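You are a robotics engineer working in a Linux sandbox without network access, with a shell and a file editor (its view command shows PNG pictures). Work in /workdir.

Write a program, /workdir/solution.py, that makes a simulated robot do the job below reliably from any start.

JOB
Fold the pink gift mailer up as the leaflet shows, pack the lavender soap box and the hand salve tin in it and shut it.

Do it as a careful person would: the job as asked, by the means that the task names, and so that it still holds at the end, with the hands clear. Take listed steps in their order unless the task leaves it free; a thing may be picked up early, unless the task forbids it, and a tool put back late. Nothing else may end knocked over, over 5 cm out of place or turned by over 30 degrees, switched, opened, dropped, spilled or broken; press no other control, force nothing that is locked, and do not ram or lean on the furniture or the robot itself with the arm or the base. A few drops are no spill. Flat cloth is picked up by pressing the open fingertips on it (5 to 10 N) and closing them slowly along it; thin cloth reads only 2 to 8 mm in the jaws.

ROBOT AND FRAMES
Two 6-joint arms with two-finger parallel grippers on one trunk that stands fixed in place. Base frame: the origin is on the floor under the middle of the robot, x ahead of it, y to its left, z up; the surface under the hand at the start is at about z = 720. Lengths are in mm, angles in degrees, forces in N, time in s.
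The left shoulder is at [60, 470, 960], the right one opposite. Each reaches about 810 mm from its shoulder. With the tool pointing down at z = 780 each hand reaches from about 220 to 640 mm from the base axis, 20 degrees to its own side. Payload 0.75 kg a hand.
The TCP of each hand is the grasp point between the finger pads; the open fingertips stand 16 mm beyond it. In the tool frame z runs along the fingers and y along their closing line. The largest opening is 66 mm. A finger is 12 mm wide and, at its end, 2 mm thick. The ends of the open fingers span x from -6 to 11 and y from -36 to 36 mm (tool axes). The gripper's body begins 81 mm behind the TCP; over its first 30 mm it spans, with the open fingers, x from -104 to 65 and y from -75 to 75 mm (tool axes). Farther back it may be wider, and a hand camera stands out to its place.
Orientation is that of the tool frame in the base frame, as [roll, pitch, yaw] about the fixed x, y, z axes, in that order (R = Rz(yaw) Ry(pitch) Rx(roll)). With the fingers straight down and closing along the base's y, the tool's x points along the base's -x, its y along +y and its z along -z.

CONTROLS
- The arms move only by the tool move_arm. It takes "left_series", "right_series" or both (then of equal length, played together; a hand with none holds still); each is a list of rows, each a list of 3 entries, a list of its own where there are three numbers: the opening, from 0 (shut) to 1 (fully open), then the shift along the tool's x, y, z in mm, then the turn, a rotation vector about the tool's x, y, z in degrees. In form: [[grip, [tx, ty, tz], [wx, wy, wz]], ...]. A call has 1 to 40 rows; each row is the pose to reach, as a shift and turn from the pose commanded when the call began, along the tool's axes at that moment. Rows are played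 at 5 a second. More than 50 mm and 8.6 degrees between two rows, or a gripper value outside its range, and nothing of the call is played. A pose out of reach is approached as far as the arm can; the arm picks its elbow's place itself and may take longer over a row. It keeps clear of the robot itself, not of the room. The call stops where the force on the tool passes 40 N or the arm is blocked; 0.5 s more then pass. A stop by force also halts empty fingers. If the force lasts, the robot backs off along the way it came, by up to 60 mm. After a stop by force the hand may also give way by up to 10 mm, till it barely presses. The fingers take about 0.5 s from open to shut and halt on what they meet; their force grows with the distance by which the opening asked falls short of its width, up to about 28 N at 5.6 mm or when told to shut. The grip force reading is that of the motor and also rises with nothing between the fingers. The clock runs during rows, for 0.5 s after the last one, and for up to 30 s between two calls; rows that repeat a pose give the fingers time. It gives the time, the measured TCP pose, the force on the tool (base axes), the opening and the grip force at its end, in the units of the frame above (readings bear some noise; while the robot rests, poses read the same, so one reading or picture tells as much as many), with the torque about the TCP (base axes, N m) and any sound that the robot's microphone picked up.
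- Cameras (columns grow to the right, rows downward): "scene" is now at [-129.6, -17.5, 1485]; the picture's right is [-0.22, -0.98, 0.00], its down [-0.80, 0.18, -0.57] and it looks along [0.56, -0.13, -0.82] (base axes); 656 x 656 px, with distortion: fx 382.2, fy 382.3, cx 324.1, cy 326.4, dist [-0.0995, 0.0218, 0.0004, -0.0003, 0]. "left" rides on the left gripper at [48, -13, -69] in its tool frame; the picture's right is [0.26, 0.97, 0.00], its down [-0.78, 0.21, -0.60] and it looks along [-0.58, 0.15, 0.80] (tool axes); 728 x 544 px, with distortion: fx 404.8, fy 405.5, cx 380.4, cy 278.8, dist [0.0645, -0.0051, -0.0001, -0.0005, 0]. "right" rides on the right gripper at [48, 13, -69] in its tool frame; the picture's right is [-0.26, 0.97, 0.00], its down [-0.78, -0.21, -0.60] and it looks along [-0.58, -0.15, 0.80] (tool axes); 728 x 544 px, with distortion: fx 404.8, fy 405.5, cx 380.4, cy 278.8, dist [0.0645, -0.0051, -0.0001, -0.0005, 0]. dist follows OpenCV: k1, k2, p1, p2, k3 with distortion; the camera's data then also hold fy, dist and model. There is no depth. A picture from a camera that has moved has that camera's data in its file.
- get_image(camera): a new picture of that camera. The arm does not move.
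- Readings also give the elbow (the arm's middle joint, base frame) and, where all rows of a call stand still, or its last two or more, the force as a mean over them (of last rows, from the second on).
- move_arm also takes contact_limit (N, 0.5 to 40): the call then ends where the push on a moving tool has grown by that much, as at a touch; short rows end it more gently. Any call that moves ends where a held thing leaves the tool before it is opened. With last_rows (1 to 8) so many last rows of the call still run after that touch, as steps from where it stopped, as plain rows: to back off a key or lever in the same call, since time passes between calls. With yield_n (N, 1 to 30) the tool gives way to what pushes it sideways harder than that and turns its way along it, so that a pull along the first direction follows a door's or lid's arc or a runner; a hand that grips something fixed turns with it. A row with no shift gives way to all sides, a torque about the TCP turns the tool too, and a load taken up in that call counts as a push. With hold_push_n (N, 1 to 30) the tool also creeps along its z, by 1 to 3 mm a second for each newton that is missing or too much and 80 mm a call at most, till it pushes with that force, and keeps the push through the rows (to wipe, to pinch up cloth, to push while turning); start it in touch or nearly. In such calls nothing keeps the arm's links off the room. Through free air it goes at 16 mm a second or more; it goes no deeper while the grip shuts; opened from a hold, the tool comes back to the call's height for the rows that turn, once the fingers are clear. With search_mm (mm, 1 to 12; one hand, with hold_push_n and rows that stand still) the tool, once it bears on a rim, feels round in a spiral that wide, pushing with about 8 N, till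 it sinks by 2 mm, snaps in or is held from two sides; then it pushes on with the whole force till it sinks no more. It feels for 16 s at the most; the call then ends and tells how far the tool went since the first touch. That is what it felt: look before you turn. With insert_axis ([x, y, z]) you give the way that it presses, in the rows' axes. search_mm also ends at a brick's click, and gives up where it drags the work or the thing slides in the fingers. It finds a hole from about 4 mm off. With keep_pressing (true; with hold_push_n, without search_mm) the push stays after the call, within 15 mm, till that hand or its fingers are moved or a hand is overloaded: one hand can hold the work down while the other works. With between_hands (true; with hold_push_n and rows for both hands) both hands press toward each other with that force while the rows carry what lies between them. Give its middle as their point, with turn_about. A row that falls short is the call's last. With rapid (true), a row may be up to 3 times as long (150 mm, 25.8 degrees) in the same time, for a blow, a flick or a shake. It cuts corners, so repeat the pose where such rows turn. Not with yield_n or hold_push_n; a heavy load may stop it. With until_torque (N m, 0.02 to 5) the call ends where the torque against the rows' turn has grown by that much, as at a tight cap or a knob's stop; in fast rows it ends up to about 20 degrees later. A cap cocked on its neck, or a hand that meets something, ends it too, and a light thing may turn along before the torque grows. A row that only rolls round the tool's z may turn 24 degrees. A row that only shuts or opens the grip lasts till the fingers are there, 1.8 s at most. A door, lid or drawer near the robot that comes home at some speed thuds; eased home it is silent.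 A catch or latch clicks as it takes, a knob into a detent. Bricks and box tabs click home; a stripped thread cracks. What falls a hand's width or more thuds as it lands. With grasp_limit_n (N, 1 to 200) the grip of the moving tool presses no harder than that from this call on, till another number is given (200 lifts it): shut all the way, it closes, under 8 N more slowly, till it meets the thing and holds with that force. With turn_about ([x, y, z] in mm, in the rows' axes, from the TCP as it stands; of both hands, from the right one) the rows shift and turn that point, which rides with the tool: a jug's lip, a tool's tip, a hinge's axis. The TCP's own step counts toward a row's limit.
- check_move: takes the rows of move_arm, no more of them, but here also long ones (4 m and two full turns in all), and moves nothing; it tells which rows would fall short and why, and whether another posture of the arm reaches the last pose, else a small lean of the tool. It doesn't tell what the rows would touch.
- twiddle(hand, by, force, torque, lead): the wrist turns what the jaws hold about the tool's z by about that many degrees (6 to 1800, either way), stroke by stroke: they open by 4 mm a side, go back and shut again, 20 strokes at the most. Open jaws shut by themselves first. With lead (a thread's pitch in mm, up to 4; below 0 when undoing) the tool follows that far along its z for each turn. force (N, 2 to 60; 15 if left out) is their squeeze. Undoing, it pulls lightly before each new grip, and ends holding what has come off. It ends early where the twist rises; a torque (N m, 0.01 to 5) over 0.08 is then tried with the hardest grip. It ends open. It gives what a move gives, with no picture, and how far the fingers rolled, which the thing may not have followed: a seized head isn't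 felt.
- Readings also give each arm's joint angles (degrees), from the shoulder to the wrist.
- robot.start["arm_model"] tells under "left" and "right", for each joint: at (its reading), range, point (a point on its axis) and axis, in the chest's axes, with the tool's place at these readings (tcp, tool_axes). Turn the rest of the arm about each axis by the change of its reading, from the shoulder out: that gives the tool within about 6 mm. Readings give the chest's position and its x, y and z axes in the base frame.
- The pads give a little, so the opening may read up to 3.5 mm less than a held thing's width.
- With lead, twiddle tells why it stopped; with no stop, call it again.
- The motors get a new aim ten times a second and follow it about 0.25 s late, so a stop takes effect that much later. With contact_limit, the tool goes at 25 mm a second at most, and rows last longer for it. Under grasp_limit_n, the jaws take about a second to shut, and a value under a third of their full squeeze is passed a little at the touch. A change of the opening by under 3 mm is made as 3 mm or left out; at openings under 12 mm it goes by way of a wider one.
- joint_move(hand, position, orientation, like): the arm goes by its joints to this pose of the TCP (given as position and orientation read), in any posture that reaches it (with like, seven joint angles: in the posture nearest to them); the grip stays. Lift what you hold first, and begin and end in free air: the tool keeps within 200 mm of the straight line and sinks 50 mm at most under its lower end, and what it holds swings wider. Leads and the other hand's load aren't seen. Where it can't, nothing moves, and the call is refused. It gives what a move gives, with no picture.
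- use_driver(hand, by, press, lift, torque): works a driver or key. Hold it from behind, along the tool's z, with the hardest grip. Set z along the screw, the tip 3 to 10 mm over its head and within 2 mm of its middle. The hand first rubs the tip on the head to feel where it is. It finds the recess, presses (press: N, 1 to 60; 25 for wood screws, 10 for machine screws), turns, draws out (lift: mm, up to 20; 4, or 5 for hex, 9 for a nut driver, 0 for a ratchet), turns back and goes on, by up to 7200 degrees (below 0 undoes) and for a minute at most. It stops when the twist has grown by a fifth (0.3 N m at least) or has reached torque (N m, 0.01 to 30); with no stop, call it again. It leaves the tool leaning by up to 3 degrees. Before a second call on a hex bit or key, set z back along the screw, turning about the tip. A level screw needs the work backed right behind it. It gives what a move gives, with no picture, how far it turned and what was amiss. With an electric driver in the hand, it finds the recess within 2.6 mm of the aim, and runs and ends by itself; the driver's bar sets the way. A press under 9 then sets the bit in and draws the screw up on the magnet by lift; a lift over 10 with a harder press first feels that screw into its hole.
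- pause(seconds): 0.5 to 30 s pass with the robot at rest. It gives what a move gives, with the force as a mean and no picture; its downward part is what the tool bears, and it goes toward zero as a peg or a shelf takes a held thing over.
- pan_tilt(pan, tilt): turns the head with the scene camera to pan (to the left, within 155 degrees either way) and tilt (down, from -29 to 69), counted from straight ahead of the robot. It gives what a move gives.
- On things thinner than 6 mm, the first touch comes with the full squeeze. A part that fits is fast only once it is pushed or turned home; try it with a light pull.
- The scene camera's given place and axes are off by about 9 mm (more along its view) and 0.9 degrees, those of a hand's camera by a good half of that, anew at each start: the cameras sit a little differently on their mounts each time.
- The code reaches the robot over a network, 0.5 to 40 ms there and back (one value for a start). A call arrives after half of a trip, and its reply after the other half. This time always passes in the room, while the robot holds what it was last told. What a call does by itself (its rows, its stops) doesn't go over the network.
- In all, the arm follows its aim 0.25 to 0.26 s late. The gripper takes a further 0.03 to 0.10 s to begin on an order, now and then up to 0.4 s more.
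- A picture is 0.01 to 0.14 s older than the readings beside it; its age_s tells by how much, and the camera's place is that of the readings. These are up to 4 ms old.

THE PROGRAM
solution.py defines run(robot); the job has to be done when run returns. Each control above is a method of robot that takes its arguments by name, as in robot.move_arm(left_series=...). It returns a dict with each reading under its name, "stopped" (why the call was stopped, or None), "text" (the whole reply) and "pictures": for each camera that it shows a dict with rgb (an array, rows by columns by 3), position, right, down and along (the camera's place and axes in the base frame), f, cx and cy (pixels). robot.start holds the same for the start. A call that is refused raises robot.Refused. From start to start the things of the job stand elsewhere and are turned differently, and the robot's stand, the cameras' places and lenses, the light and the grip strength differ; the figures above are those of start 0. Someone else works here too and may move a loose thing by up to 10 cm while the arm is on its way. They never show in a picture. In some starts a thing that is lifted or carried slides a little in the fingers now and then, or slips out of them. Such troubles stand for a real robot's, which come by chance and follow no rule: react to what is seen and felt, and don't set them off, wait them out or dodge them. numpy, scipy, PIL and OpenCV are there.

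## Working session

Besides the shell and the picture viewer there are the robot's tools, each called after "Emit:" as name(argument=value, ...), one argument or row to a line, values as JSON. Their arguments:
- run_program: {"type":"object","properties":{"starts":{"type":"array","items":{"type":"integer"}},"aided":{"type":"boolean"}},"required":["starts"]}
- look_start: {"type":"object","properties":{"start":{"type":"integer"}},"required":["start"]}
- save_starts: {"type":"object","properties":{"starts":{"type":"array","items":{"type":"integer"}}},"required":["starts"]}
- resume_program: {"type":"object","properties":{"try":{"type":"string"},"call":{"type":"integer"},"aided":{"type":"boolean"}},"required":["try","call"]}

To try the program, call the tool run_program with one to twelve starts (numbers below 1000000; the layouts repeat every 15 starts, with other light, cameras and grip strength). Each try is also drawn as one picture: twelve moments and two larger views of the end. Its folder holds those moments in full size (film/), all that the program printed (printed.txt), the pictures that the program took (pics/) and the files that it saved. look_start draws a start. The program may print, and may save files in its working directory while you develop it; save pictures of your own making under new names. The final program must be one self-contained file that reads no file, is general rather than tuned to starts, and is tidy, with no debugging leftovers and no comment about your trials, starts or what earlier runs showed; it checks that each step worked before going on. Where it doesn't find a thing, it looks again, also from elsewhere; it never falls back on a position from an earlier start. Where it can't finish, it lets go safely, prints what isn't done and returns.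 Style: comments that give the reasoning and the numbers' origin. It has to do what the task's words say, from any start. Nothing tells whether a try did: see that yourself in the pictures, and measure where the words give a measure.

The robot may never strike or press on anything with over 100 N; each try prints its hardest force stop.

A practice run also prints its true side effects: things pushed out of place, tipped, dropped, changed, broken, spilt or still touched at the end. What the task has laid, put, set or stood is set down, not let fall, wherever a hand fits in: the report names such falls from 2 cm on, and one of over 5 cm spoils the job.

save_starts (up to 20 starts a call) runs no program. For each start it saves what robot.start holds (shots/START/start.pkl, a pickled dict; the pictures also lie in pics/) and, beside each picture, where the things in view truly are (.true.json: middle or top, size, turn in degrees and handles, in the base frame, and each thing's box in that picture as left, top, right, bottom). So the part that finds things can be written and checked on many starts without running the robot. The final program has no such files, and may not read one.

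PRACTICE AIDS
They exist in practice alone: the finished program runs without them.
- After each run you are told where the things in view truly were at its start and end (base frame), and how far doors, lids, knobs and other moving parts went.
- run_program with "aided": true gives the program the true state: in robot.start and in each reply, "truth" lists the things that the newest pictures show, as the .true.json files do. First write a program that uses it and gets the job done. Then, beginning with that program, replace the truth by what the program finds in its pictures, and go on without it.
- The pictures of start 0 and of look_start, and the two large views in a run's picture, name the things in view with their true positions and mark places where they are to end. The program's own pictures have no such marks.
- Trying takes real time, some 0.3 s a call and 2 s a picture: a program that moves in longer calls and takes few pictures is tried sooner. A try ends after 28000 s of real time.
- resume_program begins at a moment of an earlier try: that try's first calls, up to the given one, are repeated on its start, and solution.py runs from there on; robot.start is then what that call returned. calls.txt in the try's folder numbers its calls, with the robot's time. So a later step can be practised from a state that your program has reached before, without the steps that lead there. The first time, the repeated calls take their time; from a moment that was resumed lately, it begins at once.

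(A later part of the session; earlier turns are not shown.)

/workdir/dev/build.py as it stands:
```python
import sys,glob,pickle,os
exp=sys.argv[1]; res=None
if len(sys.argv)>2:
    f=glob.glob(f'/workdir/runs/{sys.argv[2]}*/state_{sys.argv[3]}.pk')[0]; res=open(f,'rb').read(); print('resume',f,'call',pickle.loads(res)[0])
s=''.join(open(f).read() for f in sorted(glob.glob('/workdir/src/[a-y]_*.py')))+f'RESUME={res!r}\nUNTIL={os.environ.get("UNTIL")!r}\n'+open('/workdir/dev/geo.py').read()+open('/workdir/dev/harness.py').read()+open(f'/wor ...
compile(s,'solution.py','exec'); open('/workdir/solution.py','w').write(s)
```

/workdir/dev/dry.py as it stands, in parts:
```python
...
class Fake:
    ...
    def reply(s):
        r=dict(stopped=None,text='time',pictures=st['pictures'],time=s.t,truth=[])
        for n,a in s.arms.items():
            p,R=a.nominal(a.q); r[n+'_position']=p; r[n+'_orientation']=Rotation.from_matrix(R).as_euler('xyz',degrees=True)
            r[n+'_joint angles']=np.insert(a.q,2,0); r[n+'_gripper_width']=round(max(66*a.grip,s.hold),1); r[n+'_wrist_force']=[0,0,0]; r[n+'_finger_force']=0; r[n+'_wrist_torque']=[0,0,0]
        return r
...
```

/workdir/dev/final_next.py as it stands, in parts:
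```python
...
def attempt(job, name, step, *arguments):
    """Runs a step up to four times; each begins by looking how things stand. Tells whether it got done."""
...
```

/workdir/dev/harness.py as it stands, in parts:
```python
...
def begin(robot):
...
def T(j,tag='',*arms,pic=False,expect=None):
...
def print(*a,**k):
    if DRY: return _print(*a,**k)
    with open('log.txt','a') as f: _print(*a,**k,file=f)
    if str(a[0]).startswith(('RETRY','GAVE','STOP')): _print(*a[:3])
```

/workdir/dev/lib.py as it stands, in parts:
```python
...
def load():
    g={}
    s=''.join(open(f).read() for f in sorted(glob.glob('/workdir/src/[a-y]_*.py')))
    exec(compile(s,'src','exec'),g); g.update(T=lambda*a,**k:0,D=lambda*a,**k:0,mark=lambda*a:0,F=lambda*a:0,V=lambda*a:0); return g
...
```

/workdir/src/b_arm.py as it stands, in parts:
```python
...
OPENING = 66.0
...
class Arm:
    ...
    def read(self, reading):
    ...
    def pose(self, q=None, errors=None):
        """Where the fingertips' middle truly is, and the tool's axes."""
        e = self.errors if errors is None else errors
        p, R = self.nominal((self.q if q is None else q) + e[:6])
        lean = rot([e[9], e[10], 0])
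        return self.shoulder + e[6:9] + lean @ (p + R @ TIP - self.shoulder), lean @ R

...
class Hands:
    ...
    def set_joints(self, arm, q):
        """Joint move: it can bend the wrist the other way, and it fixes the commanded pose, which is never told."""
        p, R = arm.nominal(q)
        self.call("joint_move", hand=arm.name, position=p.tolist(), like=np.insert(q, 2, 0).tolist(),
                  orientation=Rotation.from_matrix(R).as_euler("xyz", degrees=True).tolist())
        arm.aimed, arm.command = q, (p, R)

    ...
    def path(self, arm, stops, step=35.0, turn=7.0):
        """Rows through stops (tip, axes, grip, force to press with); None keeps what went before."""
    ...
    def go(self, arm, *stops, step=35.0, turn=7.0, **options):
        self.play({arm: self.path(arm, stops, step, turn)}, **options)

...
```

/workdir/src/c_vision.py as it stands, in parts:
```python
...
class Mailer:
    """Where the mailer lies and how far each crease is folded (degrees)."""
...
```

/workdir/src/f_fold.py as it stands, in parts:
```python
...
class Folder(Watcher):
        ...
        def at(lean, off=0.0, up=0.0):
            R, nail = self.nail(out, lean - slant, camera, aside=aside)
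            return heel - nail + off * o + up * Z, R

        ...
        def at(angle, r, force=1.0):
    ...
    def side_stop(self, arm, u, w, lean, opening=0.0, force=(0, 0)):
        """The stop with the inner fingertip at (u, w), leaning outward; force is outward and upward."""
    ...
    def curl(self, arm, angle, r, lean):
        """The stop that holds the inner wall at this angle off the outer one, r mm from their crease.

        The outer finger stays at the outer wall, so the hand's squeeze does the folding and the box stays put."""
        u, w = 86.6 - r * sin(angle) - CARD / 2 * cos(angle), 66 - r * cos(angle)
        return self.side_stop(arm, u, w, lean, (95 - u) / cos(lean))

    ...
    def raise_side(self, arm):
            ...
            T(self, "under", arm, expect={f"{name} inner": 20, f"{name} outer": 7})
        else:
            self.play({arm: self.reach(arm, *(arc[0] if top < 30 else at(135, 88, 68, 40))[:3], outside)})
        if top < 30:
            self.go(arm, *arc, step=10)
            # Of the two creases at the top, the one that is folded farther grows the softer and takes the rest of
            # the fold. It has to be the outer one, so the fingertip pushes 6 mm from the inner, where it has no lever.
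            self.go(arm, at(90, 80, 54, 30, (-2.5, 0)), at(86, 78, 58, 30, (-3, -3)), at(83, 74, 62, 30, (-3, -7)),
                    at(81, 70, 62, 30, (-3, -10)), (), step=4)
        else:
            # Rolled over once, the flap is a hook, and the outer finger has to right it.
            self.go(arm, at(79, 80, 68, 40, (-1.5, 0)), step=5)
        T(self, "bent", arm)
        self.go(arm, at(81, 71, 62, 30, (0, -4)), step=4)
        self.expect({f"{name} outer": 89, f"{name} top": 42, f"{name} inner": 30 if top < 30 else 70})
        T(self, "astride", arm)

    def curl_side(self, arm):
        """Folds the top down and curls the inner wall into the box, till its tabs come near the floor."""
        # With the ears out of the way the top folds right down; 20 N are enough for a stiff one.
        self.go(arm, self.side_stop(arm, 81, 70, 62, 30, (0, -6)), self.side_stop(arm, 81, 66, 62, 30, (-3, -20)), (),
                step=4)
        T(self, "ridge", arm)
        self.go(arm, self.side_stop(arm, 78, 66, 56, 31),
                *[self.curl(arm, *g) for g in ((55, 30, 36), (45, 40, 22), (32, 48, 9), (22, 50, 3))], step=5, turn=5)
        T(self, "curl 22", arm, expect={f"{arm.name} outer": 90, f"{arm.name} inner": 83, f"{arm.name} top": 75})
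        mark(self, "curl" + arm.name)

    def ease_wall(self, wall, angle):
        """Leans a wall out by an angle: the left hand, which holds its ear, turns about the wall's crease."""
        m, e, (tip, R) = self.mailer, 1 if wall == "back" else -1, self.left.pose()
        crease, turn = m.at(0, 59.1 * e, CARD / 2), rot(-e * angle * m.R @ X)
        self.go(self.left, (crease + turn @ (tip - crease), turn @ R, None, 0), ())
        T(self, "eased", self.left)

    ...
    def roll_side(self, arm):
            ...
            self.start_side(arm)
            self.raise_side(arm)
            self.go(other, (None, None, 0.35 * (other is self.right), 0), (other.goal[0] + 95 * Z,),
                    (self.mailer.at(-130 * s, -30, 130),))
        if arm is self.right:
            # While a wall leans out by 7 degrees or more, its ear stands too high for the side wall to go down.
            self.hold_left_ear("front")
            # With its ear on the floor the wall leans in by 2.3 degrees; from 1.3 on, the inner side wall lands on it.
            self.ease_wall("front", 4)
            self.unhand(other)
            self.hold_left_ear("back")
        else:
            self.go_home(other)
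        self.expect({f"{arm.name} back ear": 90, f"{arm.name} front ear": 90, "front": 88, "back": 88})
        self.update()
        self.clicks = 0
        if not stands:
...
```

```bash
cd /workdir; cut -c1-170 runs/133_start315/log.txt | tail -18; cat runs/122_start314/printed.txt; sed -n 135,260p src/c_vision.py
```

```text
[187] bent: rfe=91 rbe=96 rO=90 rT=54 rI=27 | off [-2.6 0.9] 0.1 | r miss [-2 -3 -0] F [ 2 3 10] w 31 f+/right inner:0
[188] astride: rfe=92 rT=51 rI=22 | off [-2.6 0.9] 0.1 | r miss [-2 -3 0] F [ 1 -1 4] w 30 f+/right inner:1
[192] ear held: F=92 rfe=90 lfe=91 rT=50 rI=21 | off [-2.6 0.9] 0.1 | l miss [-1 -1 1] F [-2 -2 8] w 3 f+/left front ear:-1 f-/left front ear:1
[193] eased: F=90 | off [-2.9 0.7] 0.5 | l miss [ 0 1 -1] F [ 3 3 -4] w 3 f+/left front ear:-1
[197] ear held: B=91 rbe=90 lfe=85 lbe=71 rT=48 | off [-2.3 0.9] 0.0 | l miss [-5 1 -2] F [-2 1 6] w 2 f+/left back ear:-1 f-/left back ear:1 f-/left front ear:-0
   see [407.5  14.4 -89.1] 0.62 {'back': 90} err [-0.4 -1.9  0.5]
[199] ridge: rO=86 rT=88 rI=32 rW=-1 | off [-1.9 0.5] -0.5 | r miss [ 0 -3 -7] F [ 5 -2 21] w 32 f+/right top:-1 f+/right inner:-2
[200] curl 22: lfe=86 rO=89 rT=98 rI=58 | off [-2.4 0.5] -0.5 | r miss [-2 1 2] F [ 3 -2 2] w 29 f+/right inner:0
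MARK curlright call 200 t 457.4
[201] eased: lfe=85 rI=60 | off [-4.8 1.5] -1.0 tilt 1 z 722.0 | l miss [-1 1 1] F [-0 -0 -2] w 2 f+/left back ear:-2 f-/left front ear:-1
   MSG 202 heard: click, click
   MSG 202 stopped in row 9 (right hand): the held thing left the tool; the commanded pose is now the measured one
[205] squeezed: B=88 rT=81 rI=100 | off [-0.1 1.7] -0.3 tilt 2 z 724.0 | r miss [ 1 -1 -0] F [-4 2 0] w 9 f-/right outer:1 f+/right top:0 f+/right inner:-1
[207] slid 2 ff 5.8: | off [-0.5 0.7] -0.8 tilt 1 z 723.0 | r miss [ 1 -1 -1] F [-0 -1 8] w 9 f+/right top:-0 f+/right inner:-1
[210] seated: F=89 rT=84 rI=95 | off [-0.5 2.5] -0.5 tilt 1 z 724.0 | r miss [ 0 0 -1] F [-0 3 13] w 0 f+/right outer:0 f-/right outer:-0 f+/right top:-0 f-/right top:-1 
   see [410.7  12.5 -89.1] 0.75 {'back': 88, 'right outer': 88, 'right top': 93, 'right inner': 90} err [-0.3 -1.5  0.3]
[216] DONE the right wall: tuck=-1 lbe=70 | off [-1.5 0.4] -0.3
MARK right call 216 t 490.5
Trouble with the right wall at 523 s: the right wall does not stand.
Trouble with the right wall at 566 s: the right wall does not stand.
Trouble with the right wall at 680 s: the mailer is not to be seen as it should be.
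Trouble with the right wall at 804 s: the right wall does not stand.
Not done: the right wall, the left wall, packing the soap, packing the tin, the right wing, the left wing, shutting the lid.
                                      _s * _axis, [(_s * u, v) for u, v in _outline[::_s]])
CREASES = list(PANELS)[1:]


def die_map():
    """The number of the panel at each half millimetre of a 600 mm square round the floor's middle, or -1."""
    cells = np.full((1201, 1201), -1, np.int16)
    for k, (_, _, _, outline) in enumerate(PANELS.values()):
        cv2.fillPoly(cells, [np.int32(np.round(2 * np.array(outline) + 600))], k)
    return cells


def panel_edges(spacing=3.5):
    """Points along the panels' edges: panel, place, direction along the edge and out of the panel."""
    out = []
    for k, (_, _, _, outline) in enumerate(PANELS.values()):
        for a, b in zip(outline, outline[1:] + outline[:1]):
            a, d = vec(*a, 0), vec(*b, 0) - vec(*a, 0)
            count = int(np.linalg.norm(d) / spacing)
            points = [a + d * (i + 1) / (count + 1) for i in range(count)]
            # The tabs on the inner walls' ends are left out of the outline.
            out += [(k, p, unit(d), np.cross(unit(d), Z)) for p in points if abs(p[0]) < 224 or not 17 < abs(p[1]) < 45]
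    return [np.array(column) for column in zip(*out)]


DIE = die_map()
EDGE_PANEL, EDGE_AT, EDGE_ALONG, EDGE_OUT = panel_edges()


class Mailer:
    """Where the mailer lies and how far each crease is folded (degrees)."""

    def __init__(self, x, y, yaw, folds=None):
        self.x, self.y, self.yaw = self.place = vec(x, y, yaw)
        self.folds = dict.fromkeys(CREASES, 0.0) | (folds or {})
        self.R = rot(yaw * Z)
        self.frames = {"floor": (self.R, self.at(0, 0))}

    def at(self, u, v, w=0.0):
        return vec(self.x, self.y, TABLE) + self.R @ vec(u, v, w)

    def way(self, u, v, w):
        return self.R @ unit([u, v, w])

    def frame(self, panel):
        """Turn and shift that take a panel's points from the die line to where they are now."""
        if panel not in self.frames:
            parent, (u, v), axis, _ = PANELS[panel]
            R, t = self.frame(parent)
            turn, pivot = rot(self.folds[panel] * axis), vec(u, v, CARD / 2)
            self.frames[panel] = R @ turn, t + R @ (pivot - turn @ pivot)
        return self.frames[panel]

    def on(self, panel, u, v, w=0.0):
        R, t = self.frame(panel)
        return t + R @ vec(u, v, w)

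    def folded(self, folds):
        return Mailer(*self.place, self.folds | folds)

    def moved(self, place):
        return Mailer(*place, self.folds)

    def plane(self, panel):
        """The innermost panel that lies about in one plane with this one."""
        return self.plane(PANELS[panel][0]) if abs(self.folds.get(panel, 90)) < 35 else panel

    def shown(self, view, pixels):
        """The number of the panel that each pixel should show, or -1."""
        rays = view.rays(pixels)
        nearest, panel = np.full(len(rays), np.inf), np.full(len(rays), -1)
        for k, name in enumerate(PANELS):
            R, t = self.frame(name)
            eye, d = R.T @ (view.pose[0] - t), rays @ R
            far = (CARD * (eye[2] > 0) - eye[2]) / (d[:, 2] + 1e-12)
            cell = np.clip(2 * (eye[:2] + far[:, None] * d[:, :2]) + 600.5, 0, 1200).astype(int)
            hit = (far > 0) & (far < nearest) & (DIE[cell[:, 1], cell[:, 0]] == k)
            nearest[hit], panel[hit] = far[hit], k
        return panel

    def edges(self, view, which=slice(None)):
        """Points on the edges of the panels' faces that look at the camera, with their two directions."""
        R, t = (np.array(column)[EDGE_PANEL[which]] for column in zip(*map(self.frame, PANELS)))
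        at, along, out = (np.einsum("nij,nj->ni", R, a[which]) for a in (EDGE_AT, EDGE_ALONG, EDGE_OUT))
        inner_face = ((view.pose[0] - t) * R[:, :, 2]).sum(1, keepdims=True) > 0
        return t + at + inner_face * CARD * R[:, :, 2], along, out

    def silhouette(self, view):
        """Which edge points have card on one side and none on the other, as the camera sees them."""
        at, n = view.across(*self.edges(view))
        inside, near, beyond = (self.shown(view, at + k * n) >= 0 for k in (-1.5, 1, 3))
        return np.nonzero(inside & ~near & ~beyond)[0]


def search(view, around, span, turn, steps=8):
    """The place on a grid, within span mm and turn degrees, with the most pink just inside the silhouette only."""
    shifts = np.linspace(-span, span, 2 * steps + 1)
    grid = np.array([(dx, dy, 0) for dx in shifts for dy in shifts])
    margin = max(4.0, span / steps)
    best = -np.inf, None
    for angle in np.linspace(-turn, turn, 2 * int(np.ceil(2.5 * turn / margin)) + 1):
        m = around.moved(around.place + angle * Z)
        points, _, outward = m.edges(view, m.silhouette(view)[::3])
        scores = 0
        for sign in (1, -1):
            pixels = view.project(points - sign * margin * outward + grid[:, None])
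            free = 1 - view.sample(view.hidden, pixels, outside=1)
            scores = scores + sign * ((view.sample(view.pink, pixels) - 0.5) * free).sum(-1)
        if scores.max() > best[0]:
            best = scores.max(), m.moved(m.place + grid[scores.argmax()])
    return best[1]


def fit_camera(view, mailer, reaches):
    """Moves the view's camera till the flat blank's outline fits; gives the count of edge points that agree."""
    points, along, outward = mailer.edges(view, mailer.silhouette(view))
    for reach in reaches:
        seen, found, edge, n = view.find_edges(points, along, outward, reach)
        if found.sum() < 40:
            return 0
        C, R = view.pose

        def misses(x):
            pixels = view.project(points[found], (C + x[:3], rot(x[3:]) @ R))
            return np.r_[((pixels - edge[found]) * n[found]).sum(1), 0.02 * x[:3], 0.1 * x[3:]]
```

```bash
cd /workdir; python3 - <<'E'
import sys
sys.path.insert(0,'dev'); from ed import sub
sub('f_fold.py','self.ease_wall("front", 4)','self.ease_wall("front", 5)')
E
awk '$2>515 && $2<575' runs/122_start314/calls.txt | tr '\n' ';'; sed -n 260,345p src/c_vision.py
```

```text
234 516.2 s move_arm;235 517.5 s joint_move;236 519.6 s move_arm;237 519.6 s get_image;238 523.0 s move_arm;239 523.0 s get_image;240 524.5 s move_arm;241 525.8 s move_arm;242 527.1 s move_arm;243 529.2 s move_arm;244 531.2 s move_arm;245 531.2 s get_image;246 533.8 s move_arm;247 538.1 s move_arm;248 539.6 s move_arm;249 541.8 s move_arm;250 544.9 s move_arm;251 548.0 s move_arm;252 549.6 s move_arm;253 549.6 s get_image;254 554.4 s move_arm;255 556.6 s move_arm;256 559.3 s move_arm;257 563.0 s move_arm;258 563.0 s get_image;259 566.5 s move_arm;260 566.6 s get_image;261 568.0 s move_arm;262 568.9 s move_arm;263 569.9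 s move_arm;264 571.5 s move_arm;265 574.0 s move_arm;266 574.0 s get_image;
        fit = least_squares(misses, np.zeros(6), loss="cauchy", f_scale=reach / 4)
        view.pose = C + fit.x[:3], rot(fit.x[3:]) @ R
    good = (np.abs(fit.fun[:-6]) < 0.7).sum()
    return good if good > 0.6 * seen.sum() else 0


def carry_camera(view, seeming, mailer):
    """Moves the view's camera so that what seemed to lie at one place lies at the other."""
    turn = mailer.R @ seeming.R.T
    view.pose = mailer.at(0, 0) + turn @ (view.pose[0] - seeming.at(0, 0)), turn @ view.pose[1]


def locate_camera(view, mailer):
    """A hand camera's true pose in the mailer's frame, from a picture of the flat blank, or None.

    Before calibration, the errors of the arm and of the scene camera add up to 80 mm and 14 degrees."""
    told, best = view.pose, (100, None)
    for span, turn in (0, 0), (40, 7), (80, 14):
        view.pose = told
        if span:
            carry_camera(view, search(view, mailer, span, turn, 10), mailer)
        good = fit_camera(view, mailer, (14, 12, 10, 8, 5, 3, 3))
        if good > best[0]:
            best = good, (mailer.R.T @ (view.pose[0] - mailer.at(0, 0)), mailer.R.T @ view.pose[1])
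    return best[1]


def fit_mailer(view, guess, free):
    """Fits the place, and the folds named in free (with their likely errors), to the silhouette.

    Gives the mailer and the share of the silhouette in view that agrees with it."""
    def unpack(x):
        return Mailer(*x[:3], guess.folds | dict(zip(free, x[3:])))

    start = x = np.r_[guess.place, [guess.folds[name] for name in free]]
    sizes = np.r_[20, 20, 10, list(free.values())]
    for reach in (4, 3, 2, 2):
        which = unpack(x).silhouette(view)
        seen, found, edge, n = view.find_edges(*unpack(x).edges(view, which), reach)
        if found.sum() < 40:
            return guess, 0.0

        def misses(x):
            return ((view.project(unpack(x).edges(view, which[found])[0]) - edge[found]) * n[found]).sum(1)

        # Two steps of Gauss and Newton, in which points count the less the farther they miss.
        slopes = np.column_stack([(misses(x + step) - misses(x)) * 10 for step in 0.1 * np.eye(len(x))])
        for _ in range(2):
            miss = misses(x)
            weighted = slopes.T / (1 + (miss / (reach / 4)) ** 2)
            x = x - np.linalg.solve(weighted @ slopes + np.diag(sizes**-2.0), weighted @ miss + (x - start) / sizes**2)
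    return unpack(x), (np.abs(misses(x)) < 0.8).sum() / seen.sum()


def likeliest(view, mailer, choices):
    """The mailer with that choice of folds which the picture bears out best: pink just where there is card,
    each plane evenly lit, and a line or a step along the cut edges of the outermost panel in doubt."""
    mailers, doubted = [mailer.folded(folds) for folds in choices], list(choices[0])[-1]
    own, (_, crease, axis, _) = list(PANELS).index(doubted), PANELS[doubted]
    cut = (EDGE_PANEL == own) & (np.abs(np.cross(EDGE_AT - vec(*crease, 0), axis)[:, 2]) > 8)
    corners = np.concatenate([view.project(m.edges(view)[0]) for m in mailers])
    low, high = np.clip([corners.min(0) - 5, corners.max(0) + 5], 0, view.pink.shape[::-1]).astype(int)
    pixels = np.mgrid[low[0]:high[0], low[1]:high[1]].reshape(2, -1).T
    pixels = pixels[(view.hidden[pixels[:, 1], pixels[:, 0]] == 0) & (pixels.sum(1) % 2 == 0)]
    brightness = np.log(view.light)
    contrast = cv2.morphologyEx(brightness, cv2.MORPH_GRADIENT, np.ones((3, 3)))
    pink, light = view.pink[pixels[:, 1], pixels[:, 0]] > 0, brightness[pixels[:, 1], pixels[:, 0]]

    def misfit(mailer):
        panel = mailer.shown(view, pixels)
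        planes = np.array([mailer.plane(name) for name in PANELS])[panel]
        shades = [light[pink & (panel >= 0) & (planes == name)] for name in PANELS]
        # Upright card is a quarter darker than flat card; a pixel that far off counts almost as a wrong colour.
        uneven = sum(np.minimum(3 * np.abs(a - np.median(a)), 0.7).sum() for a in shades if len(a))
        at, n = view.across(*mailer.edges(view, cut))
        in_view = (mailer.shown(view, at - 0.3 * n) == own) & (view.sample(view.hidden, at, outside=1) == 0)
        # Across three pixels the light changes by 5 % at most on plain card, and by over 15 % at a cut edge.
        plain = np.clip(1 - view.sample(contrast, at[in_view], 1) / 0.08, -1, 1).sum()
        return (pink != (panel >= 0)).sum() + uneven + 3 * plain

    return min(mailers, key=misfit)


def find_blank(view):
    """Rough place of the flat blank anywhere in a picture."""
```

```bash
cd /workdir; cat > dev/e62.py <<'E'
MAXFAIL=2
def run(robot):
    j=begin(robot); j.robot.n=244
    for a in j.arms:
        a.read(robot.start); a.goal=a.pose(); a.push=np.zeros(3); a.grip=1.0; j.set_joints(a,a.q); j.robot.n=j.robot.n
    j.mailer=Mailer(418,3,-81,j.mailer.folds|{"right back ear": 90, "right front ear": 90, "front": 88, "back": 84,"right outer":51,"right top":45,"right inner":58})
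    try:
        for name,arm in (('right',j.right),('left',j.left)):
            if not attempt(j,name,j.roll_side,arm): return
            T(j,'DONE '+name)
    except Stop as e: print('STOP',e)
E
python3 dev/build.py e62 130_start314 astride
```

```text
resume /workdir/runs/130_start314/state_astride.pk call 194
```

Emit:
resume_program(
  try="runs/122_start314",
  call=244,
  aided=true,
)

```text
start 314: the program ran to its end; ended at 874 s after 175 calls; force stops 0; side effects: gift mailer left back ear is still touched; picture: runs/134_start314/film.png
truly, at the start (base frame, mm): pink gift mailer middle [345.0, -11.0, 721.0], turned -117.0 degrees; lavender soap box middle [314.0, -383.0, 733.0], turned -86.0 degrees; pink gift mailer inside top [349.0, -12.0, 723.0], turned -117.0 degrees; hand salve tin middle [407.0, -383.0, 732.0], turned -90.0 degrees; pink gift mailer front wall middle [265.0, 31.0, 721.0], turned to 0.0 degrees (shut 90.0, open 0.0); pink gift mailer right front ear middle [213.0, -73.0, 721.0], turned to -0.0 degrees (shut 90.0, open 0.0); pink gift mailer right outer wall middle [288.0, -122.0, 721.0], turned to -0.0 degrees (shut 90.0, open 0.0); pink gift mailer back wall middle [426.0, -52.0, 721.0], turned to -0.0 degrees (shut 90.0, open 0.0); pink gift mailer right wall top middle [272.0, -153.0, 721.0], turned to 0.0 degrees (shut 90.0, open 0.0); pink gift mailer left front ear middle [319.0, 134.0, 721.0], turned to -0.0 degrees (shut 90.0, open 0.0); pink gift mailer left outer wall middle [402.0, 101.0, 721.0], turned to -0.0 degrees (shut 90.0, open 0.0); pink gift mailer right back ear middle [371.0, -155.0, 721.0], turned to 0.0 degrees (shut 90.0, open 0.0); pink gift mailer right inner wall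 middle [256.0, -183.0, 721.0], turned to 0.0 degrees (shut 90.0, open 0.0); pink gift mailer left wall top middle [418.0, 132.0, 721.0], turned to 0.0 degrees (shut 90.0, open 0.0); pink gift mailer left back ear middle [478.0, 52.0, 721.0], turned to 0.0 degrees (shut 90.0, open 0.0); bamboo gift tray middle [359.0, -383.0, 725.0], turned -90.0 degrees
truly, at the end (base frame, mm): pink gift mailer middle [444.0, -31.0, 725.0], turned -69.0 degrees; lavender soap box middle [314.0, -383.0, 733.0], turned -86.0 degrees; pink gift mailer inside top [447.0, -30.0, 727.0], turned -69.0 degrees; hand salve tin middle [407.0, -383.0, 732.0], turned -90.0 degrees; pink gift mailer left back ear middle [448.0, 76.0, 764.0], turned to 65.8 degrees (shut 90.0, open 0.0); pink gift mailer left outer wall middle [399.0, 86.0, 731.0], turned to 0.4 degrees (shut 90.0, open 0.0); pink gift mailer left front ear middle [378.0, 41.0, 761.0], turned to 85.5 degrees (shut 90.0, open 0.0); pink gift mailer left wall top middle [387.0, 118.0, 733.0], turned to 0.2 degrees (shut 90.0, open 0.0); pink gift mailer left lid wing middle [487.0, 93.0, 848.0], turned to 0.0 degrees (shut 90.0, open 0.0); pink gift mailer left inner wall middle [375.0, 150.0, 734.0], turned to 0.1 degrees (shut 90.0, open 0.0); pink gift mailer back wall middle [505.0, -9.0, 757.0], turned to 77.6 degrees (shut 90.0, open 0.0); pink gift mailer lid middle [525.0, -6.0, 843.0], turned to -0.3 degrees (shut 90.0, open 0.0); pink gift mailer front wall middle [386.0, -54.0, 756.0], turned to 85.1 degrees (shut 90.0, open 0.0); pink gift mailer tuck flap middle [543.0, -2.0, 926.0], turned to -0.0 degrees (shut 90.0, open 0.0); pink gift mailer right back ear middle [515.0, -107.0, 757.0], turned to 78.9 degrees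 (shut 90.0, open 0.0); pink gift mailer right front ear middle [444.0, -132.0, 754.0], turned to 83.0 degrees (shut 90.0, open 0.0)
truly, parts that move: pink gift mailer front wall turns from 90 (shut) to 0 (open) degrees: 0 at the start, 0 to 92.3 on the way, 85.1 at the end; pink gift mailer right front ear turns from 90 (shut) to 0 (open) degrees: -0 at the start, -0 to 90 on the way, 83 at the end; pink gift mailer right outer wall turns from 90 (shut) to 0 (open) degrees: -0 at the start, -0 to 90.4 on the way, 51 at the end; pink gift mailer back wall turns from 90 (shut) to 0 (open) degrees: -0 at the start, -0 to 91.2 on the way, 77.6 at the end; pink gift mailer right wall top turns from 90 (shut) to 0 (open) degrees: 0 at the start, 0 to 75.3 on the way, 37.4 at the end; pink gift mailer left front ear turns from 90 (shut) to 0 (open) degrees: -0 at the start, -0 to 92.6 on the way, 85.5 at the end; pink gift mailer left outer wall turns from 90 (shut) to 0 (open) degrees: -0 at the start, -0.1 to 1.3 on the way, 0.4 at the end; pink gift mailer right back ear turns from 90 (shut) to 0 (open) degrees: 0 at the start, 0 to 92.5 on the way, 78.9 at the end
RETRY 303 the mailer is not to be seen as it should be
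RETRY 361 the mailer is not to be seen as it should be
RETRY 419 the mailer is not to be seen as it should be
STOP the mailer is not to be seen as it should be
```

```bash
cd /workdir; cut -c1-150 runs/134_start314/log.txt | head -48
```

```text
   see [421.6   6.3 -80.6] 0.80 {'back': 82, 'right outer': 48, 'right top': 50, 'right inner': 59} err [-0.5 -0.6  0.4]
   see [421.4   6.5 -80.5] 0.82 {'back': 82} err [-0.3 -0.7  0.1]
[256] bent: F=85 B=80 lfe=85 lbe=62 rO=90 rT=39 rI=67 | off [-0.6 0.4] -0.1 | r miss [-0 -1 -1] F [2 0 1] w 40 f-/right outer:0
[257] astride: rO=84 rT=49 rI=71 | off [-1. 0.3] -0.3 | r miss [ 3 -2 -6] F [-1 2 -1] w 30 f-/right outer:1 f+/right inner:-0
[261] ear held: F=92 lfe=91 rT=48 | off [-0.5 1.2] -0.2 | l miss [-1 -3 -0] F [-5 -3 9] w 3 f-/left front ear:-1
[262] eased: F=89 | off [-1.6 0.4] 0.5 | l miss [-1 -0 -0] F [ 4 1 -3] w 2 f+/left front ear:1 f-/left front ear:-1
[266] ear held: B=91 lfe=86 lbe=74 rT=46 | off [-1.2 0.7] -1.2 | l miss [-3 4 1] F [-1 2 8] w 2 f+/left back ear:1 f-/left back ear:-2 f-/left front e
   see [420.6   8.  -81.7] 0.78 {'back': 90} err [-1.2  0.1 -0. ]
[268] ridge: rT=57 | off [0.3 1.2] 0.0 | r miss [ 2 -1 -6] F [ 5 -1 20] w 33 f-/right outer:-0 f+/right top:-0 f+/right inner:-0
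   MSG 269 stopped in row 27 (right hand): the held thing left the tool; the commanded pose is now the measured one
[272] curl 22: rO=88 rT=60 rI=99 | off [0.7 1.1] 0.1 | r miss [1 2 1] F [ 3 -0 2] w 27 f-/right outer:-0 f+/right inner:-0
MARK curlright call 272 t 588.9
[273] eased: B=90 rW=-1 | off [0.1 1.4] -0.6 | l miss [-0 0 -1] F [-0 1 -2] w 2 f-/left back ear:-2 f-/left front ear:0
[275] squeezed: rO=90 rT=68 rI=112 | off [1.2 0.6] -2.1 tilt 2 z 727.0 | r miss [ 0 -1 -0] F [-3 3 -1] w 8 f+/right back ear:-3 f-/right outer:-2 f-/r
[277] slid 0 ff 8.0: B=89 | off [ 1.6 -1. ] -1.8 tilt 1 z 723.0 | r miss [ 1 -3 -2] F [ 1 -4 11] w 9 f+/right back ear:-3 f-/right outer:-0 f+/right i
[278] eased: B=86 | off [ 1.6 -1.4] -1.6 | l miss [-0 -1 -2] F [-1 -1 -4] w 2 f-/left back ear:-2
[280] squeezed: B=85 rT=74 rI=106 | off [4.9 3.5] -0.5 tilt 2 z 729.0 | r miss [ 4 -1 -4] F [-3 2 -5] w 8 f+/right back ear:-3 f-/right outer:-2 f-/ri
[282] slid 0 ff 9.0: lbe=73 | off [4.4 1.4] -0.3 tilt 1 z 723.0 | r miss [ 4 -3 -4] F [ 5 -5 12] w 9 f+/right back ear:-3 f-/right outer:0 f+/right in
[283] eased: B=83 | off [3.6 1.5] -0.3 tilt 1 z 723.0 | l miss [-0 -1 -2] F [-0 -0 -3] w 3 f+/left back ear:0 f-/left back ear:-0
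[285] squeezed: F=88 lbe=71 rT=72 rI=108 | off [ 5.3 10.2] 1.5 tilt 1 z 730.0 | r miss [ 5 -0 -0] F [-2 1 -2] w 8 f-/right outer:-1 f-/right top:-1 f+
[287] slid 0 ff 9.7: | off [4.9 7.4] 1.1 tilt 2 z 725.0 | r miss [ 5 -3 -4] F [ 3 -3 13] w 9 f+/front:-3 f-/right outer:0 f+/right inner:-0
[289] squeezed: F=87 lbe=73 rT=70 rI=110 | off [ 4.5 10.3] 1.6 tilt 1 z 730.0 | r miss [ 4 -1 -3] F [-2 2 -4] w 8 f-/right outer:-1 f-/right top:-0 f+
[291] slid 0 ff 6.1: | off [4. 9.7] 1.3 tilt 2 z 725.0 | r miss [ 4 -1 -3] F [ 1 -4 9] w 9 f+/front:-2 f-/right outer:0 f+/right inner:-0
[293] squeezed: F=84 lbe=72 rT=68 rI=112 | off [ 6.3 12. ] 1.6 tilt 2 z 733.0 | r miss [ 6 -1 -3] F [-1 2 -4] w 8 f-/right outer:-1 f-/right top:-1 f+
[295] slid 0 ff 8.3: | off [ 5.1 10.2] 1.1 tilt 2 z 725.0 | r miss [ 5 -4 -7] F [ 3 -3 8] w 9 f+/front:-3 f-/right outer:-0 f+/right inner:-0
[298] seated: F=83 B=77 lbe=66 rO=56 rT=36 rI=78 | off [14.3 10.1] 5.9 tilt 2 z 724.0 | r miss [-4 3 7] F [-4 5 14] w 0 f+/right inner:1 f-/right inne
   see [434.1  -4.5 -77.2] 0.59 {'back': 77, 'right outer': 48, 'right top': 46, 'right inner': 60} err [ 2.  -0.7 -0.6]
   see [445.1 -35.7 -75. ] 0.28 {'back': 87, 'right outer': 85, 'right top': 91, 'right inner': 90} err [ 12.9 -32.    1.6]
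Trouble with right at 641 s: the mailer is not to be seen as it should be.
RETRY 303 the mailer is not to be seen as it should be [('roll_side', 1441), ('update', 926)]
[303] failed: rfe=83 rbe=79 lbe=67 rO=51 rI=67 | off [13.2 9.7] 5.2 tilt 2 z 725.0
MARK fail1 call 303 t 640.8
   see [433.6  -4.  -76.5] 0.74 {'back': 77, 'right outer': 48, 'right top': 45, 'right inner': 61} err [0.4 0.8 0.1]
   see [432.2  -3.6 -76.5] 0.69 {'back': 76} err [0.1 0.2 0.2]
[318] bent: rfe=90 rO=90 | off [ 0.2 -0.2] -0.2 | r miss [0 1 2] F [3 0 1] w 40 f-/right back ear:-2 f-/right outer:-0
[319] astride: rfe=89 rO=86 rT=49 rI=70 | off [ 0.2 -0.2] -0.2 | r miss [ 2 -1 -5] F [0 2 0] w 30 f-/right back ear:0 f-/right outer:1 f+/right top:1 
[323] ear held: F=92 lfe=90 rT=48 | off [-1.3 -0. ] -0.8 | l miss [-2 -3 -1] F [-6 -4 9] w 2 f+/left front ear:1 f-/left front ear:-2
[324] eased: F=89 | off [-1.1 -1.3] 0.0 | l miss [-0 -1 -1] F [ 4 1 -3] w 2 f+/left front ear:1 f-/left front ear:-2
[328] ear held: B=88 lfe=86 lbe=74 rO=85 rI=71 | off [-1.3 -3.6] -2.5 | l miss [-2 4 0] F [-2 2 8] w 2 f+/left back ear:1 f-/left back ear:-2 f-/left 
   see [427.9  -3.1 -78.9] 0.71 {'back': 88} err [-0.6  0.1  0.1]
[330] ridge: rO=81 rI=78 | off [0.4 0.3] -0.3 | r miss [ 4 2 -5] F [ 3 3 18] w 32 f-/right back ear:-2 f-/right outer:1 f+/right top:0 f+/right inner:
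[331] curl 22: rO=88 rT=60 rI=98 | off [-0.2 0.7] 0.1 | r miss [0 1 1] F [ 1 -2 2] w 28 f-/right back ear:-5 f-/right outer:0 f+/right inner:-0
MARK curlright call 331 t 702.8
[333] squeezed: lfe=88 rO=90 rT=67 rI=113 lO=1 | off [ 1.4 -1.7] -0.7 tilt 1 z 723.0 | r miss [ 0 -2 -1] F [-3 2 -0] w 8 f-/right back ear:-4 f-/right
[335] slid 0 ff 7.2: lfe=87 rT=69 rI=111 | off [ 1.2 -2.7] -0.7 | r miss [ 1 -2 -2] F [ 1 -2 10] w 9 f-/right back ear:-6 f-/right outer:0 f+/right in
[336] eased: | off [ 1.2 -2.7] -0.7 | l miss [ 0 -2 -0] F [ 0 0 -4] w 2 f+/left back ear:1 f-/left back ear:-1 f-/left front ear:-1
[338] squeezed: B=87 lbe=73 rT=74 rI=106 | off [5.3 1.4] 0.3 tilt 2 z 729.0 | r miss [ 4 -1 -2] F [-2 2 -5] w 8 f-/right back ear:-2 f-/right front ea
[340] slid 0 ff 7.2: | off [ 3.5 -1.1] 0.1 tilt 1 z 723.0 | r miss [ 3 -3 -4] F [ 2 -3 11] w 9 f-/right back ear:-4 f-/right outer:-0 f+/right inner:-
```

```bash
cd /workdir; ls runs/134_start314/*.pk; grep -c . runs/134_start314/calls.txt; grep "588.9\|588.[0-9]" runs/134_start314/calls.txt; cat > dev/e63.py <<'E'
def run(robot):
    j=begin(robot); arm=j.right; j.clicks=0
    j.ease_wall("back",3)
    j.go(arm, *[j.curl(arm, *g) for g in ((14, 46, 0), (7, 42, 0), (0, 38, 0))], step=3)
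    for k,(squeeze,r0,r1,f) in enumerate(((14,25,46,1.4),(20,25,46,1.4),(4,25,50,1.6),(14,15,35,1.4))):
        if k: j.go(arm, (None, None, 22 / OPENING, 0), (j.curl(arm, 0, 43, 0)[0],), grasp_limit_n=200)
        j.go(arm, (j.curl(arm, 0, 38, 0)[0], None, 0.0), (), ())
        j.go(arm, (None, None, 13 / OPENING, 0), (j.curl(arm, 0, r0, 0)[0],), (None,None,0.0), (), (), (), grasp_limit_n=squeeze)
        T(j, "squeezed", arm)
        j.go(arm, (None, None, None, -f * squeeze * Z), (j.curl(arm, 0, r1, 0)[0],), (), step=4)
        T(j, f"slid {squeeze} {j.clicks} ff {j.reply['right_finger_force']}", arm)
        if j.clicks: break
E
python3 - <<'E'
import pickle,glob
print([ (f,pickle.load(open(f,'rb'))[0]) for f in glob.glob('/workdir/runs/134_start314/*.pk')])
E
awk '$2>700 && $2<706' runs/134_start314/calls.txt;  awk '$2>755 && $2<830' runs/134_start314/calls.txt | tr '\n' ';' | cut -c1-900; grep "MARK" runs/134_start314/log.txt
```

```text
runs/134_start314/state_curlright.pk
runs/134_start314/state_fail1.pk
runs/134_start314/state_fail2.pk
runs/134_start314/state_fail3.pk
419
271 588.0 s joint_move
272 588.9 s move_arm
[('/workdir/runs/134_start314/state_fail3.pk', 419), ('/workdir/runs/134_start314/state_fail1.pk', 303), ('/workdir/runs/134_start314/state_curlright.pk', 389), ('/workdir/runs/134_start314/state_fail2.pk', 361)]
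331 702.8 s move_arm
332 705.7 s move_arm
360 755.1 s move_arm;361 755.1 s get_image;362 756.9 s move_arm;363 757.8 s move_arm;364 758.7 s move_arm;365 760.1 s move_arm;366 762.8 s move_arm;367 762.8 s get_image;368 767.9 s move_arm;369 769.0 s move_arm;370 769.9 s move_arm;371 772.0 s move_arm;372 773.3 s joint_move;373 779.0 s move_arm;374 779.0 s get_image;375 781.6 s move_arm;376 784.5 s move_arm;377 785.7 s move_arm;378 788.2 s move_arm;379 792.5 s move_arm;380 796.5 s move_arm;381 798.1 s move_arm;382 799.0 s move_arm;383 801.0 s move_arm;384 803.7 s move_arm;385 807.0 s move_arm;386 808.6 s move_arm;387 808.6 s get_image;388 810.9 s move_arm;389 817.7 s move_arm;390 820.6 s move_arm;391 826.9 s move_arm;392 828.0 s move_arm;393 829.4 s move_arm;
MARK curlright call 272 t 588.9
MARK fail1 call 303 t 640.8
MARK curlright call 331 t 702.8
MARK fail2 call 361 t 755.1
MARK curlright call 389 t 817.7
MARK fail3 call 419 t 873.8
```

```bash
cd /workdir; python3 dev/build.py e63 134_start314 curlright; grep -A12 "MARK curlright call 389" runs/134_start314/log.txt | cut -c1-130 | head -8
```

```text
resume /workdir/runs/134_start314/state_curlright.pk call 389
MARK curlright call 389 t 817.7
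[391] squeezed: lfe=87 rO=90 rT=67 rI=113 lO=1 | off [ 1.6 -1.7] -0.5 tilt 1 z 723.0 | r miss [ 1 -2 -1] F [-2 1 1] w 9 f-/right o
[393] slid 0 ff 11.3: lfe=86 rI=112 | off [ 1.6 -2.9] -0.9 | r miss [ 1 -2 0] F [ 3 -5 15] w 9 f-/right outer:-0 f+/right inner:0
[394] eased: rT=69 rI=111 | off [ 1.6 -2.9] -0.9 | l miss [ 0 -1 -1] F [ 1 1 -3] w 2 f-/left back ear:-2
[396] squeezed: B=87 rT=67 rI=113 | off [3.9 2. ] 0.1 tilt 2 z 727.0 | r miss [ 3 -3 -4] F [-2 2 -4] w 8 f-/right outer:-2 f-/righ
[398] slid 0 ff 7.0: lbe=71 | off [ 3.7 -0.8] -0.1 tilt 1 z 723.0 | r miss [ 4 -5 -5] F [ 2 -3 11] w 9 f-/right outer:0 f+/right i
[399] eased: B=84 rT=68 rI=112 | off [ 3.6 -1. ] 0.1 tilt 1 z 723.0 | l miss [-0 -0 -1] F [ 1 0 -4] w 2 f+/left back ear:0 f-/left
[401] squeezed: | off [5.5 3.9] 0.6 tilt 2 z 732.0 | r miss [ 4 -2 -5] F [-1 3 -5] w 8 f-/right outer:-2 f-/right top:-1 f+/right 
```

Emit:
resume_program(
  try="runs/134_start314",
  call=389,
  aided=true,
)

```text
start 314: the program ran to its end; ended at 860 s after 17 calls; force stops 0; side effects: gift mailer left back ear is still touched; gift mailer right side is still touched; gift mailer right inner is still touched; picture: runs/135_start314/film.png
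truly, at the start (base frame, mm): pink gift mailer middle [345.0, -11.0, 721.0], turned -117.0 degrees; lavender soap box middle [314.0, -383.0, 733.0], turned -86.0 degrees; pink gift mailer inside top [349.0, -12.0, 723.0], turned -117.0 degrees; hand salve tin middle [407.0, -383.0, 732.0], turned -90.0 degrees; pink gift mailer front wall middle [265.0, 31.0, 721.0], turned to 0.0 degrees (shut 90.0, open 0.0); pink gift mailer right front ear middle [213.0, -73.0, 721.0], turned to -0.0 degrees (shut 90.0, open 0.0); pink gift mailer right outer wall middle [288.0, -122.0, 721.0], turned to -0.0 degrees (shut 90.0, open 0.0); pink gift mailer back wall middle [426.0, -52.0, 721.0], turned to -0.0 degrees (shut 90.0, open 0.0); pink gift mailer right wall top middle [272.0, -153.0, 721.0], turned to 0.0 degrees (shut 90.0, open 0.0); pink gift mailer left front ear middle [319.0, 134.0, 721.0], turned to -0.0 degrees (shut 90.0, open 0.0); pink gift mailer left outer wall middle [402.0, 101.0, 721.0], turned to -0.0 degrees (shut 90.0, open 0.0); pink gift mailer right back ear middle [371.0, -155.0, 721.0], turned to 0.0 degrees (shut 90.0, open 0.0); pink gift mailer right inner wall middle [256.0, -183.0, 721.0], turned to 0.0 degrees (shut 90.0, open 0.0); pink gift mailer left wall top middle [418.0, 132.0, 721.0], turned to 0.0 degrees (shut 90.0, open 0.0); pink gift mailer left back ear middle [478.0, 52.0, 721.0], turned to 0.0 degrees (shut 90.0, open 0.0); bamboo gift tray middle [359.0, -383.0, 725.0], turned -90.0 degrees
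truly, at the end (base frame, mm): pink gift mailer middle [440.0, -24.0, 725.0], turned -74.0 degrees; lavender soap box middle [314.0, -383.0, 733.0], turned -86.0 degrees; pink gift mailer inside top [443.0, -23.0, 726.0], turned -74.0 degrees; hand salve tin middle [407.0, -383.0, 732.0], turned -90.0 degrees; pink gift mailer right inner wall middle [464.0, -109.0, 756.0], turned to 113.7 degrees (shut 90.0, open 0.0); pink gift mailer right outer wall middle [466.0, -115.0, 753.0], turned to 90.3 degrees (shut 90.0, open 0.0); pink gift mailer right front ear middle [429.0, -122.0, 755.0], turned to 89.9 degrees (shut 90.0, open 0.0); pink gift mailer right wall top middle [465.0, -113.0, 786.0], turned to 66.2 degrees (shut 90.0, open 0.0); pink gift mailer left outer wall middle [405.0, 96.0, 729.0], turned to 0.7 degrees (shut 90.0, open 0.0); pink gift mailer left front ear middle [379.0, 53.0, 761.0], turned to 85.4 degrees (shut 90.0, open 0.0); pink gift mailer left wall top middle [395.0, 129.0, 731.0], turned to 0.7 degrees (shut 90.0, open 0.0); pink gift mailer left lid wing middle [483.0, 93.0, 848.0], turned to 0.0 degrees (shut 90.0, open 0.0); pink gift mailer front wall middle [379.0, -43.0, 756.0], turned to 82.6 degrees (shut 90.0, open 0.0); pink gift mailer left inner wall middle [386.0, 162.0, 733.0], turned to 0.5 degrees (shut 90.0, open 0.0); pink gift mailer back wall middle [500.0, -8.0, 756.0], turned to 82.6 degrees (shut 90.0, open 0.0); pink gift mailer right lid wing middle [542.0, -109.0, 841.0], turned to -1.0 degrees (shut 90.0, open 0.0)
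truly, parts that move: pink gift mailer front wall turns from 90 (shut) to 0 (open) degrees: 0 at the start, 0 to 91.7 on the way, 82.6 at the end; pink gift mailer right front ear turns from 90 (shut) to 0 (open) degrees: -0 at the start, -0 to 90 on the way, 89.9 at the end; pink gift mailer right outer wall turns from 90 (shut) to 0 (open) degrees: -0 at the start, -0 to 90.4 on the way, 90.3 at the end; pink gift mailer back wall turns from 90 (shut) to 0 (open) degrees: -0 at the start, -0 to 91.2 on the way, 82.6 at the end; pink gift mailer right wall top turns from 90 (shut) to 0 (open) degrees: 0 at the start, 0 to 74.1 on the way, 66.2 at the end; pink gift mailer left front ear turns from 90 (shut) to 0 (open) degrees: -0 at the start, -0 to 85.4 on the way, 85.4 at the end; pink gift mailer left outer wall turns from 90 (shut) to 0 (open) degrees: -0 at the start, -0.1 to 1.7 on the way, 0.7 at the end; pink gift mailer right back ear turns from 90 (shut) to 0 (open) degrees: 0 at the start, 0 to 0 on the way, 0 at the end
```

```bash
cd /workdir; cut -c1-170 runs/135_start314/log.txt
```

```text
[390] eased: F=88 B=87 rfe=89 lbe=73 rO=88 rT=60 rI=98 rW=-1 | off [0.1 1. ] -0.2 | l miss [-0 -0 -1] F [-0 0 -2] w 2 f-/left back ear:-2
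[393] squeezed: B=85 rO=90 rT=68 rI=112 lO=2 | off [ 5. -0.8] -1.9 tilt 4 z 733.0 | r miss [ 3 -4 -3] F [-3 2 -4] w 9 f-/right back ear:1 f-/right outer:-2 f-/right top:-
[394] slid 14 0 ff 13.0: B=84 rT=70 rI=110 | off [ 3.1 -3.8] -1.6 tilt 1 z 724.0 | r miss [ 4 -4 -8] F [ 1 -1 17] w 9 f-/right outer:0 f+/right inner:-0
[397] squeezed: F=87 lbe=72 | off [6.2 4.5] 0.8 tilt 4 z 734.0 | r miss [ 4 -3 -5] F [-2 2 -4] w 9 f-/right outer:-2 f-/right top:-1
[398] slid 20 0 ff 16.1: B=83 rT=72 rI=108 lO=0 | off [ 6.3 -2.8] -0.4 tilt 2 z 724.0 | r miss [ 6 -9 -17] F [ 3 -8 25] w 9 f+/floor:1 f-/floor:0 f+/front:-2 f-/right out
[401] squeezed: F=86 B=85 lbe=70 rT=69 rI=111 | off [7. 8.6] 2.5 tilt 3 z 734.0 | r miss [ 6 -2 -3] F [-2 3 -3] w 9 f-/right outer:-2 f-/right top:-2
[402] slid 4 0 ff 16.3: B=83 lbe=72 rT=70 rI=110 | off [ 2.1 11.9] 2.8 tilt 2 z 724.0 | r miss [3 1 5] F [ 4 -9 18] w 9 f+/front:-1 f-/right outer:0 f-/right top:1 f+/rig
[405] squeezed: F=82 B=85 rT=66 rI=114 lO=2 | off [9.7 9.3] 2.6 tilt 6 z 741.0 | r miss [ 7 -2 -6] F [-1 3 -4] w 10 f-/right front ear:0 f-/right outer:-3 f-/right top:-3
[406] slid 14 0 ff 18.9: B=83 lO=1 | off [5.5 3.2] 0.8 tilt 2 z 725.0 | r miss [ 6 -13 -15] F [ 4 -8 18] w 9 f+/front:-0 f-/right outer:1 f+/right inner:-1
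```

```bash
cd /workdir; cp src/f_fold.py /tmp/f_fold_before_hook.py; python3 - <<'E'
import sys
sys.path.insert(0,'dev'); from ed import sub
sub('f_fold.py','''                    at(81, 70, 62, 30, (-3, -10)), (), step=4)
        else:
            # Rolled over once, the flap is a hook, and the outer finger has to right it.
            self.go(arm, at(79, 80, 68, 40, (-1.5, 0)), step=5)
        T(self, "bent", arm)
        self.go(arm, at(81, 71, 62, 30, (0, -4)), step=4)
''','''                    at(81, 70, 62, 30, (-3, -10)), (), step=4)
            T(self, "bent", arm)
            self.go(arm, at(81, 71, 62, 30, (0, -4)), step=4)
        else:
            # Rolled over once, the flap is a hook. The outer finger rights it, and keeps it from resting on the ears.
            self.go(arm, at(79, 80, 68, 40, (-1.5, 0)), at(79, 72, 62, 30, (-2, 0)), step=5)
''')
sub('f_fold.py','''        self.go(arm, self.side_stop(arm, 81, 70, 62, 30, (0, -6)), self.side_stop(arm, 81, 66, 62, 30, (-3, -20)), (),
                step=4)
''','''        # A flap that was rolled over before slopes down already, and would wedge the hand outward.
        u, w, inward = (78, 63, 4) if self.mailer.folds[arm.name + " inner"] > 50 else (81, 66, 0)
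        self.go(arm, self.side_stop(arm, u, w + 4, 62, 30, (-inward, -6)),
                self.side_stop(arm, u, w, 62, 30, (-inward - 3, -20)), (), step=4)
''')
E
sed -i 's/MAXFAIL=2/MAXFAIL=0/' dev/e62.py; python3 dev/build.py e62 130_start314 astride
```

```text
resume /workdir/runs/130_start314/state_astride.pk call 194
```

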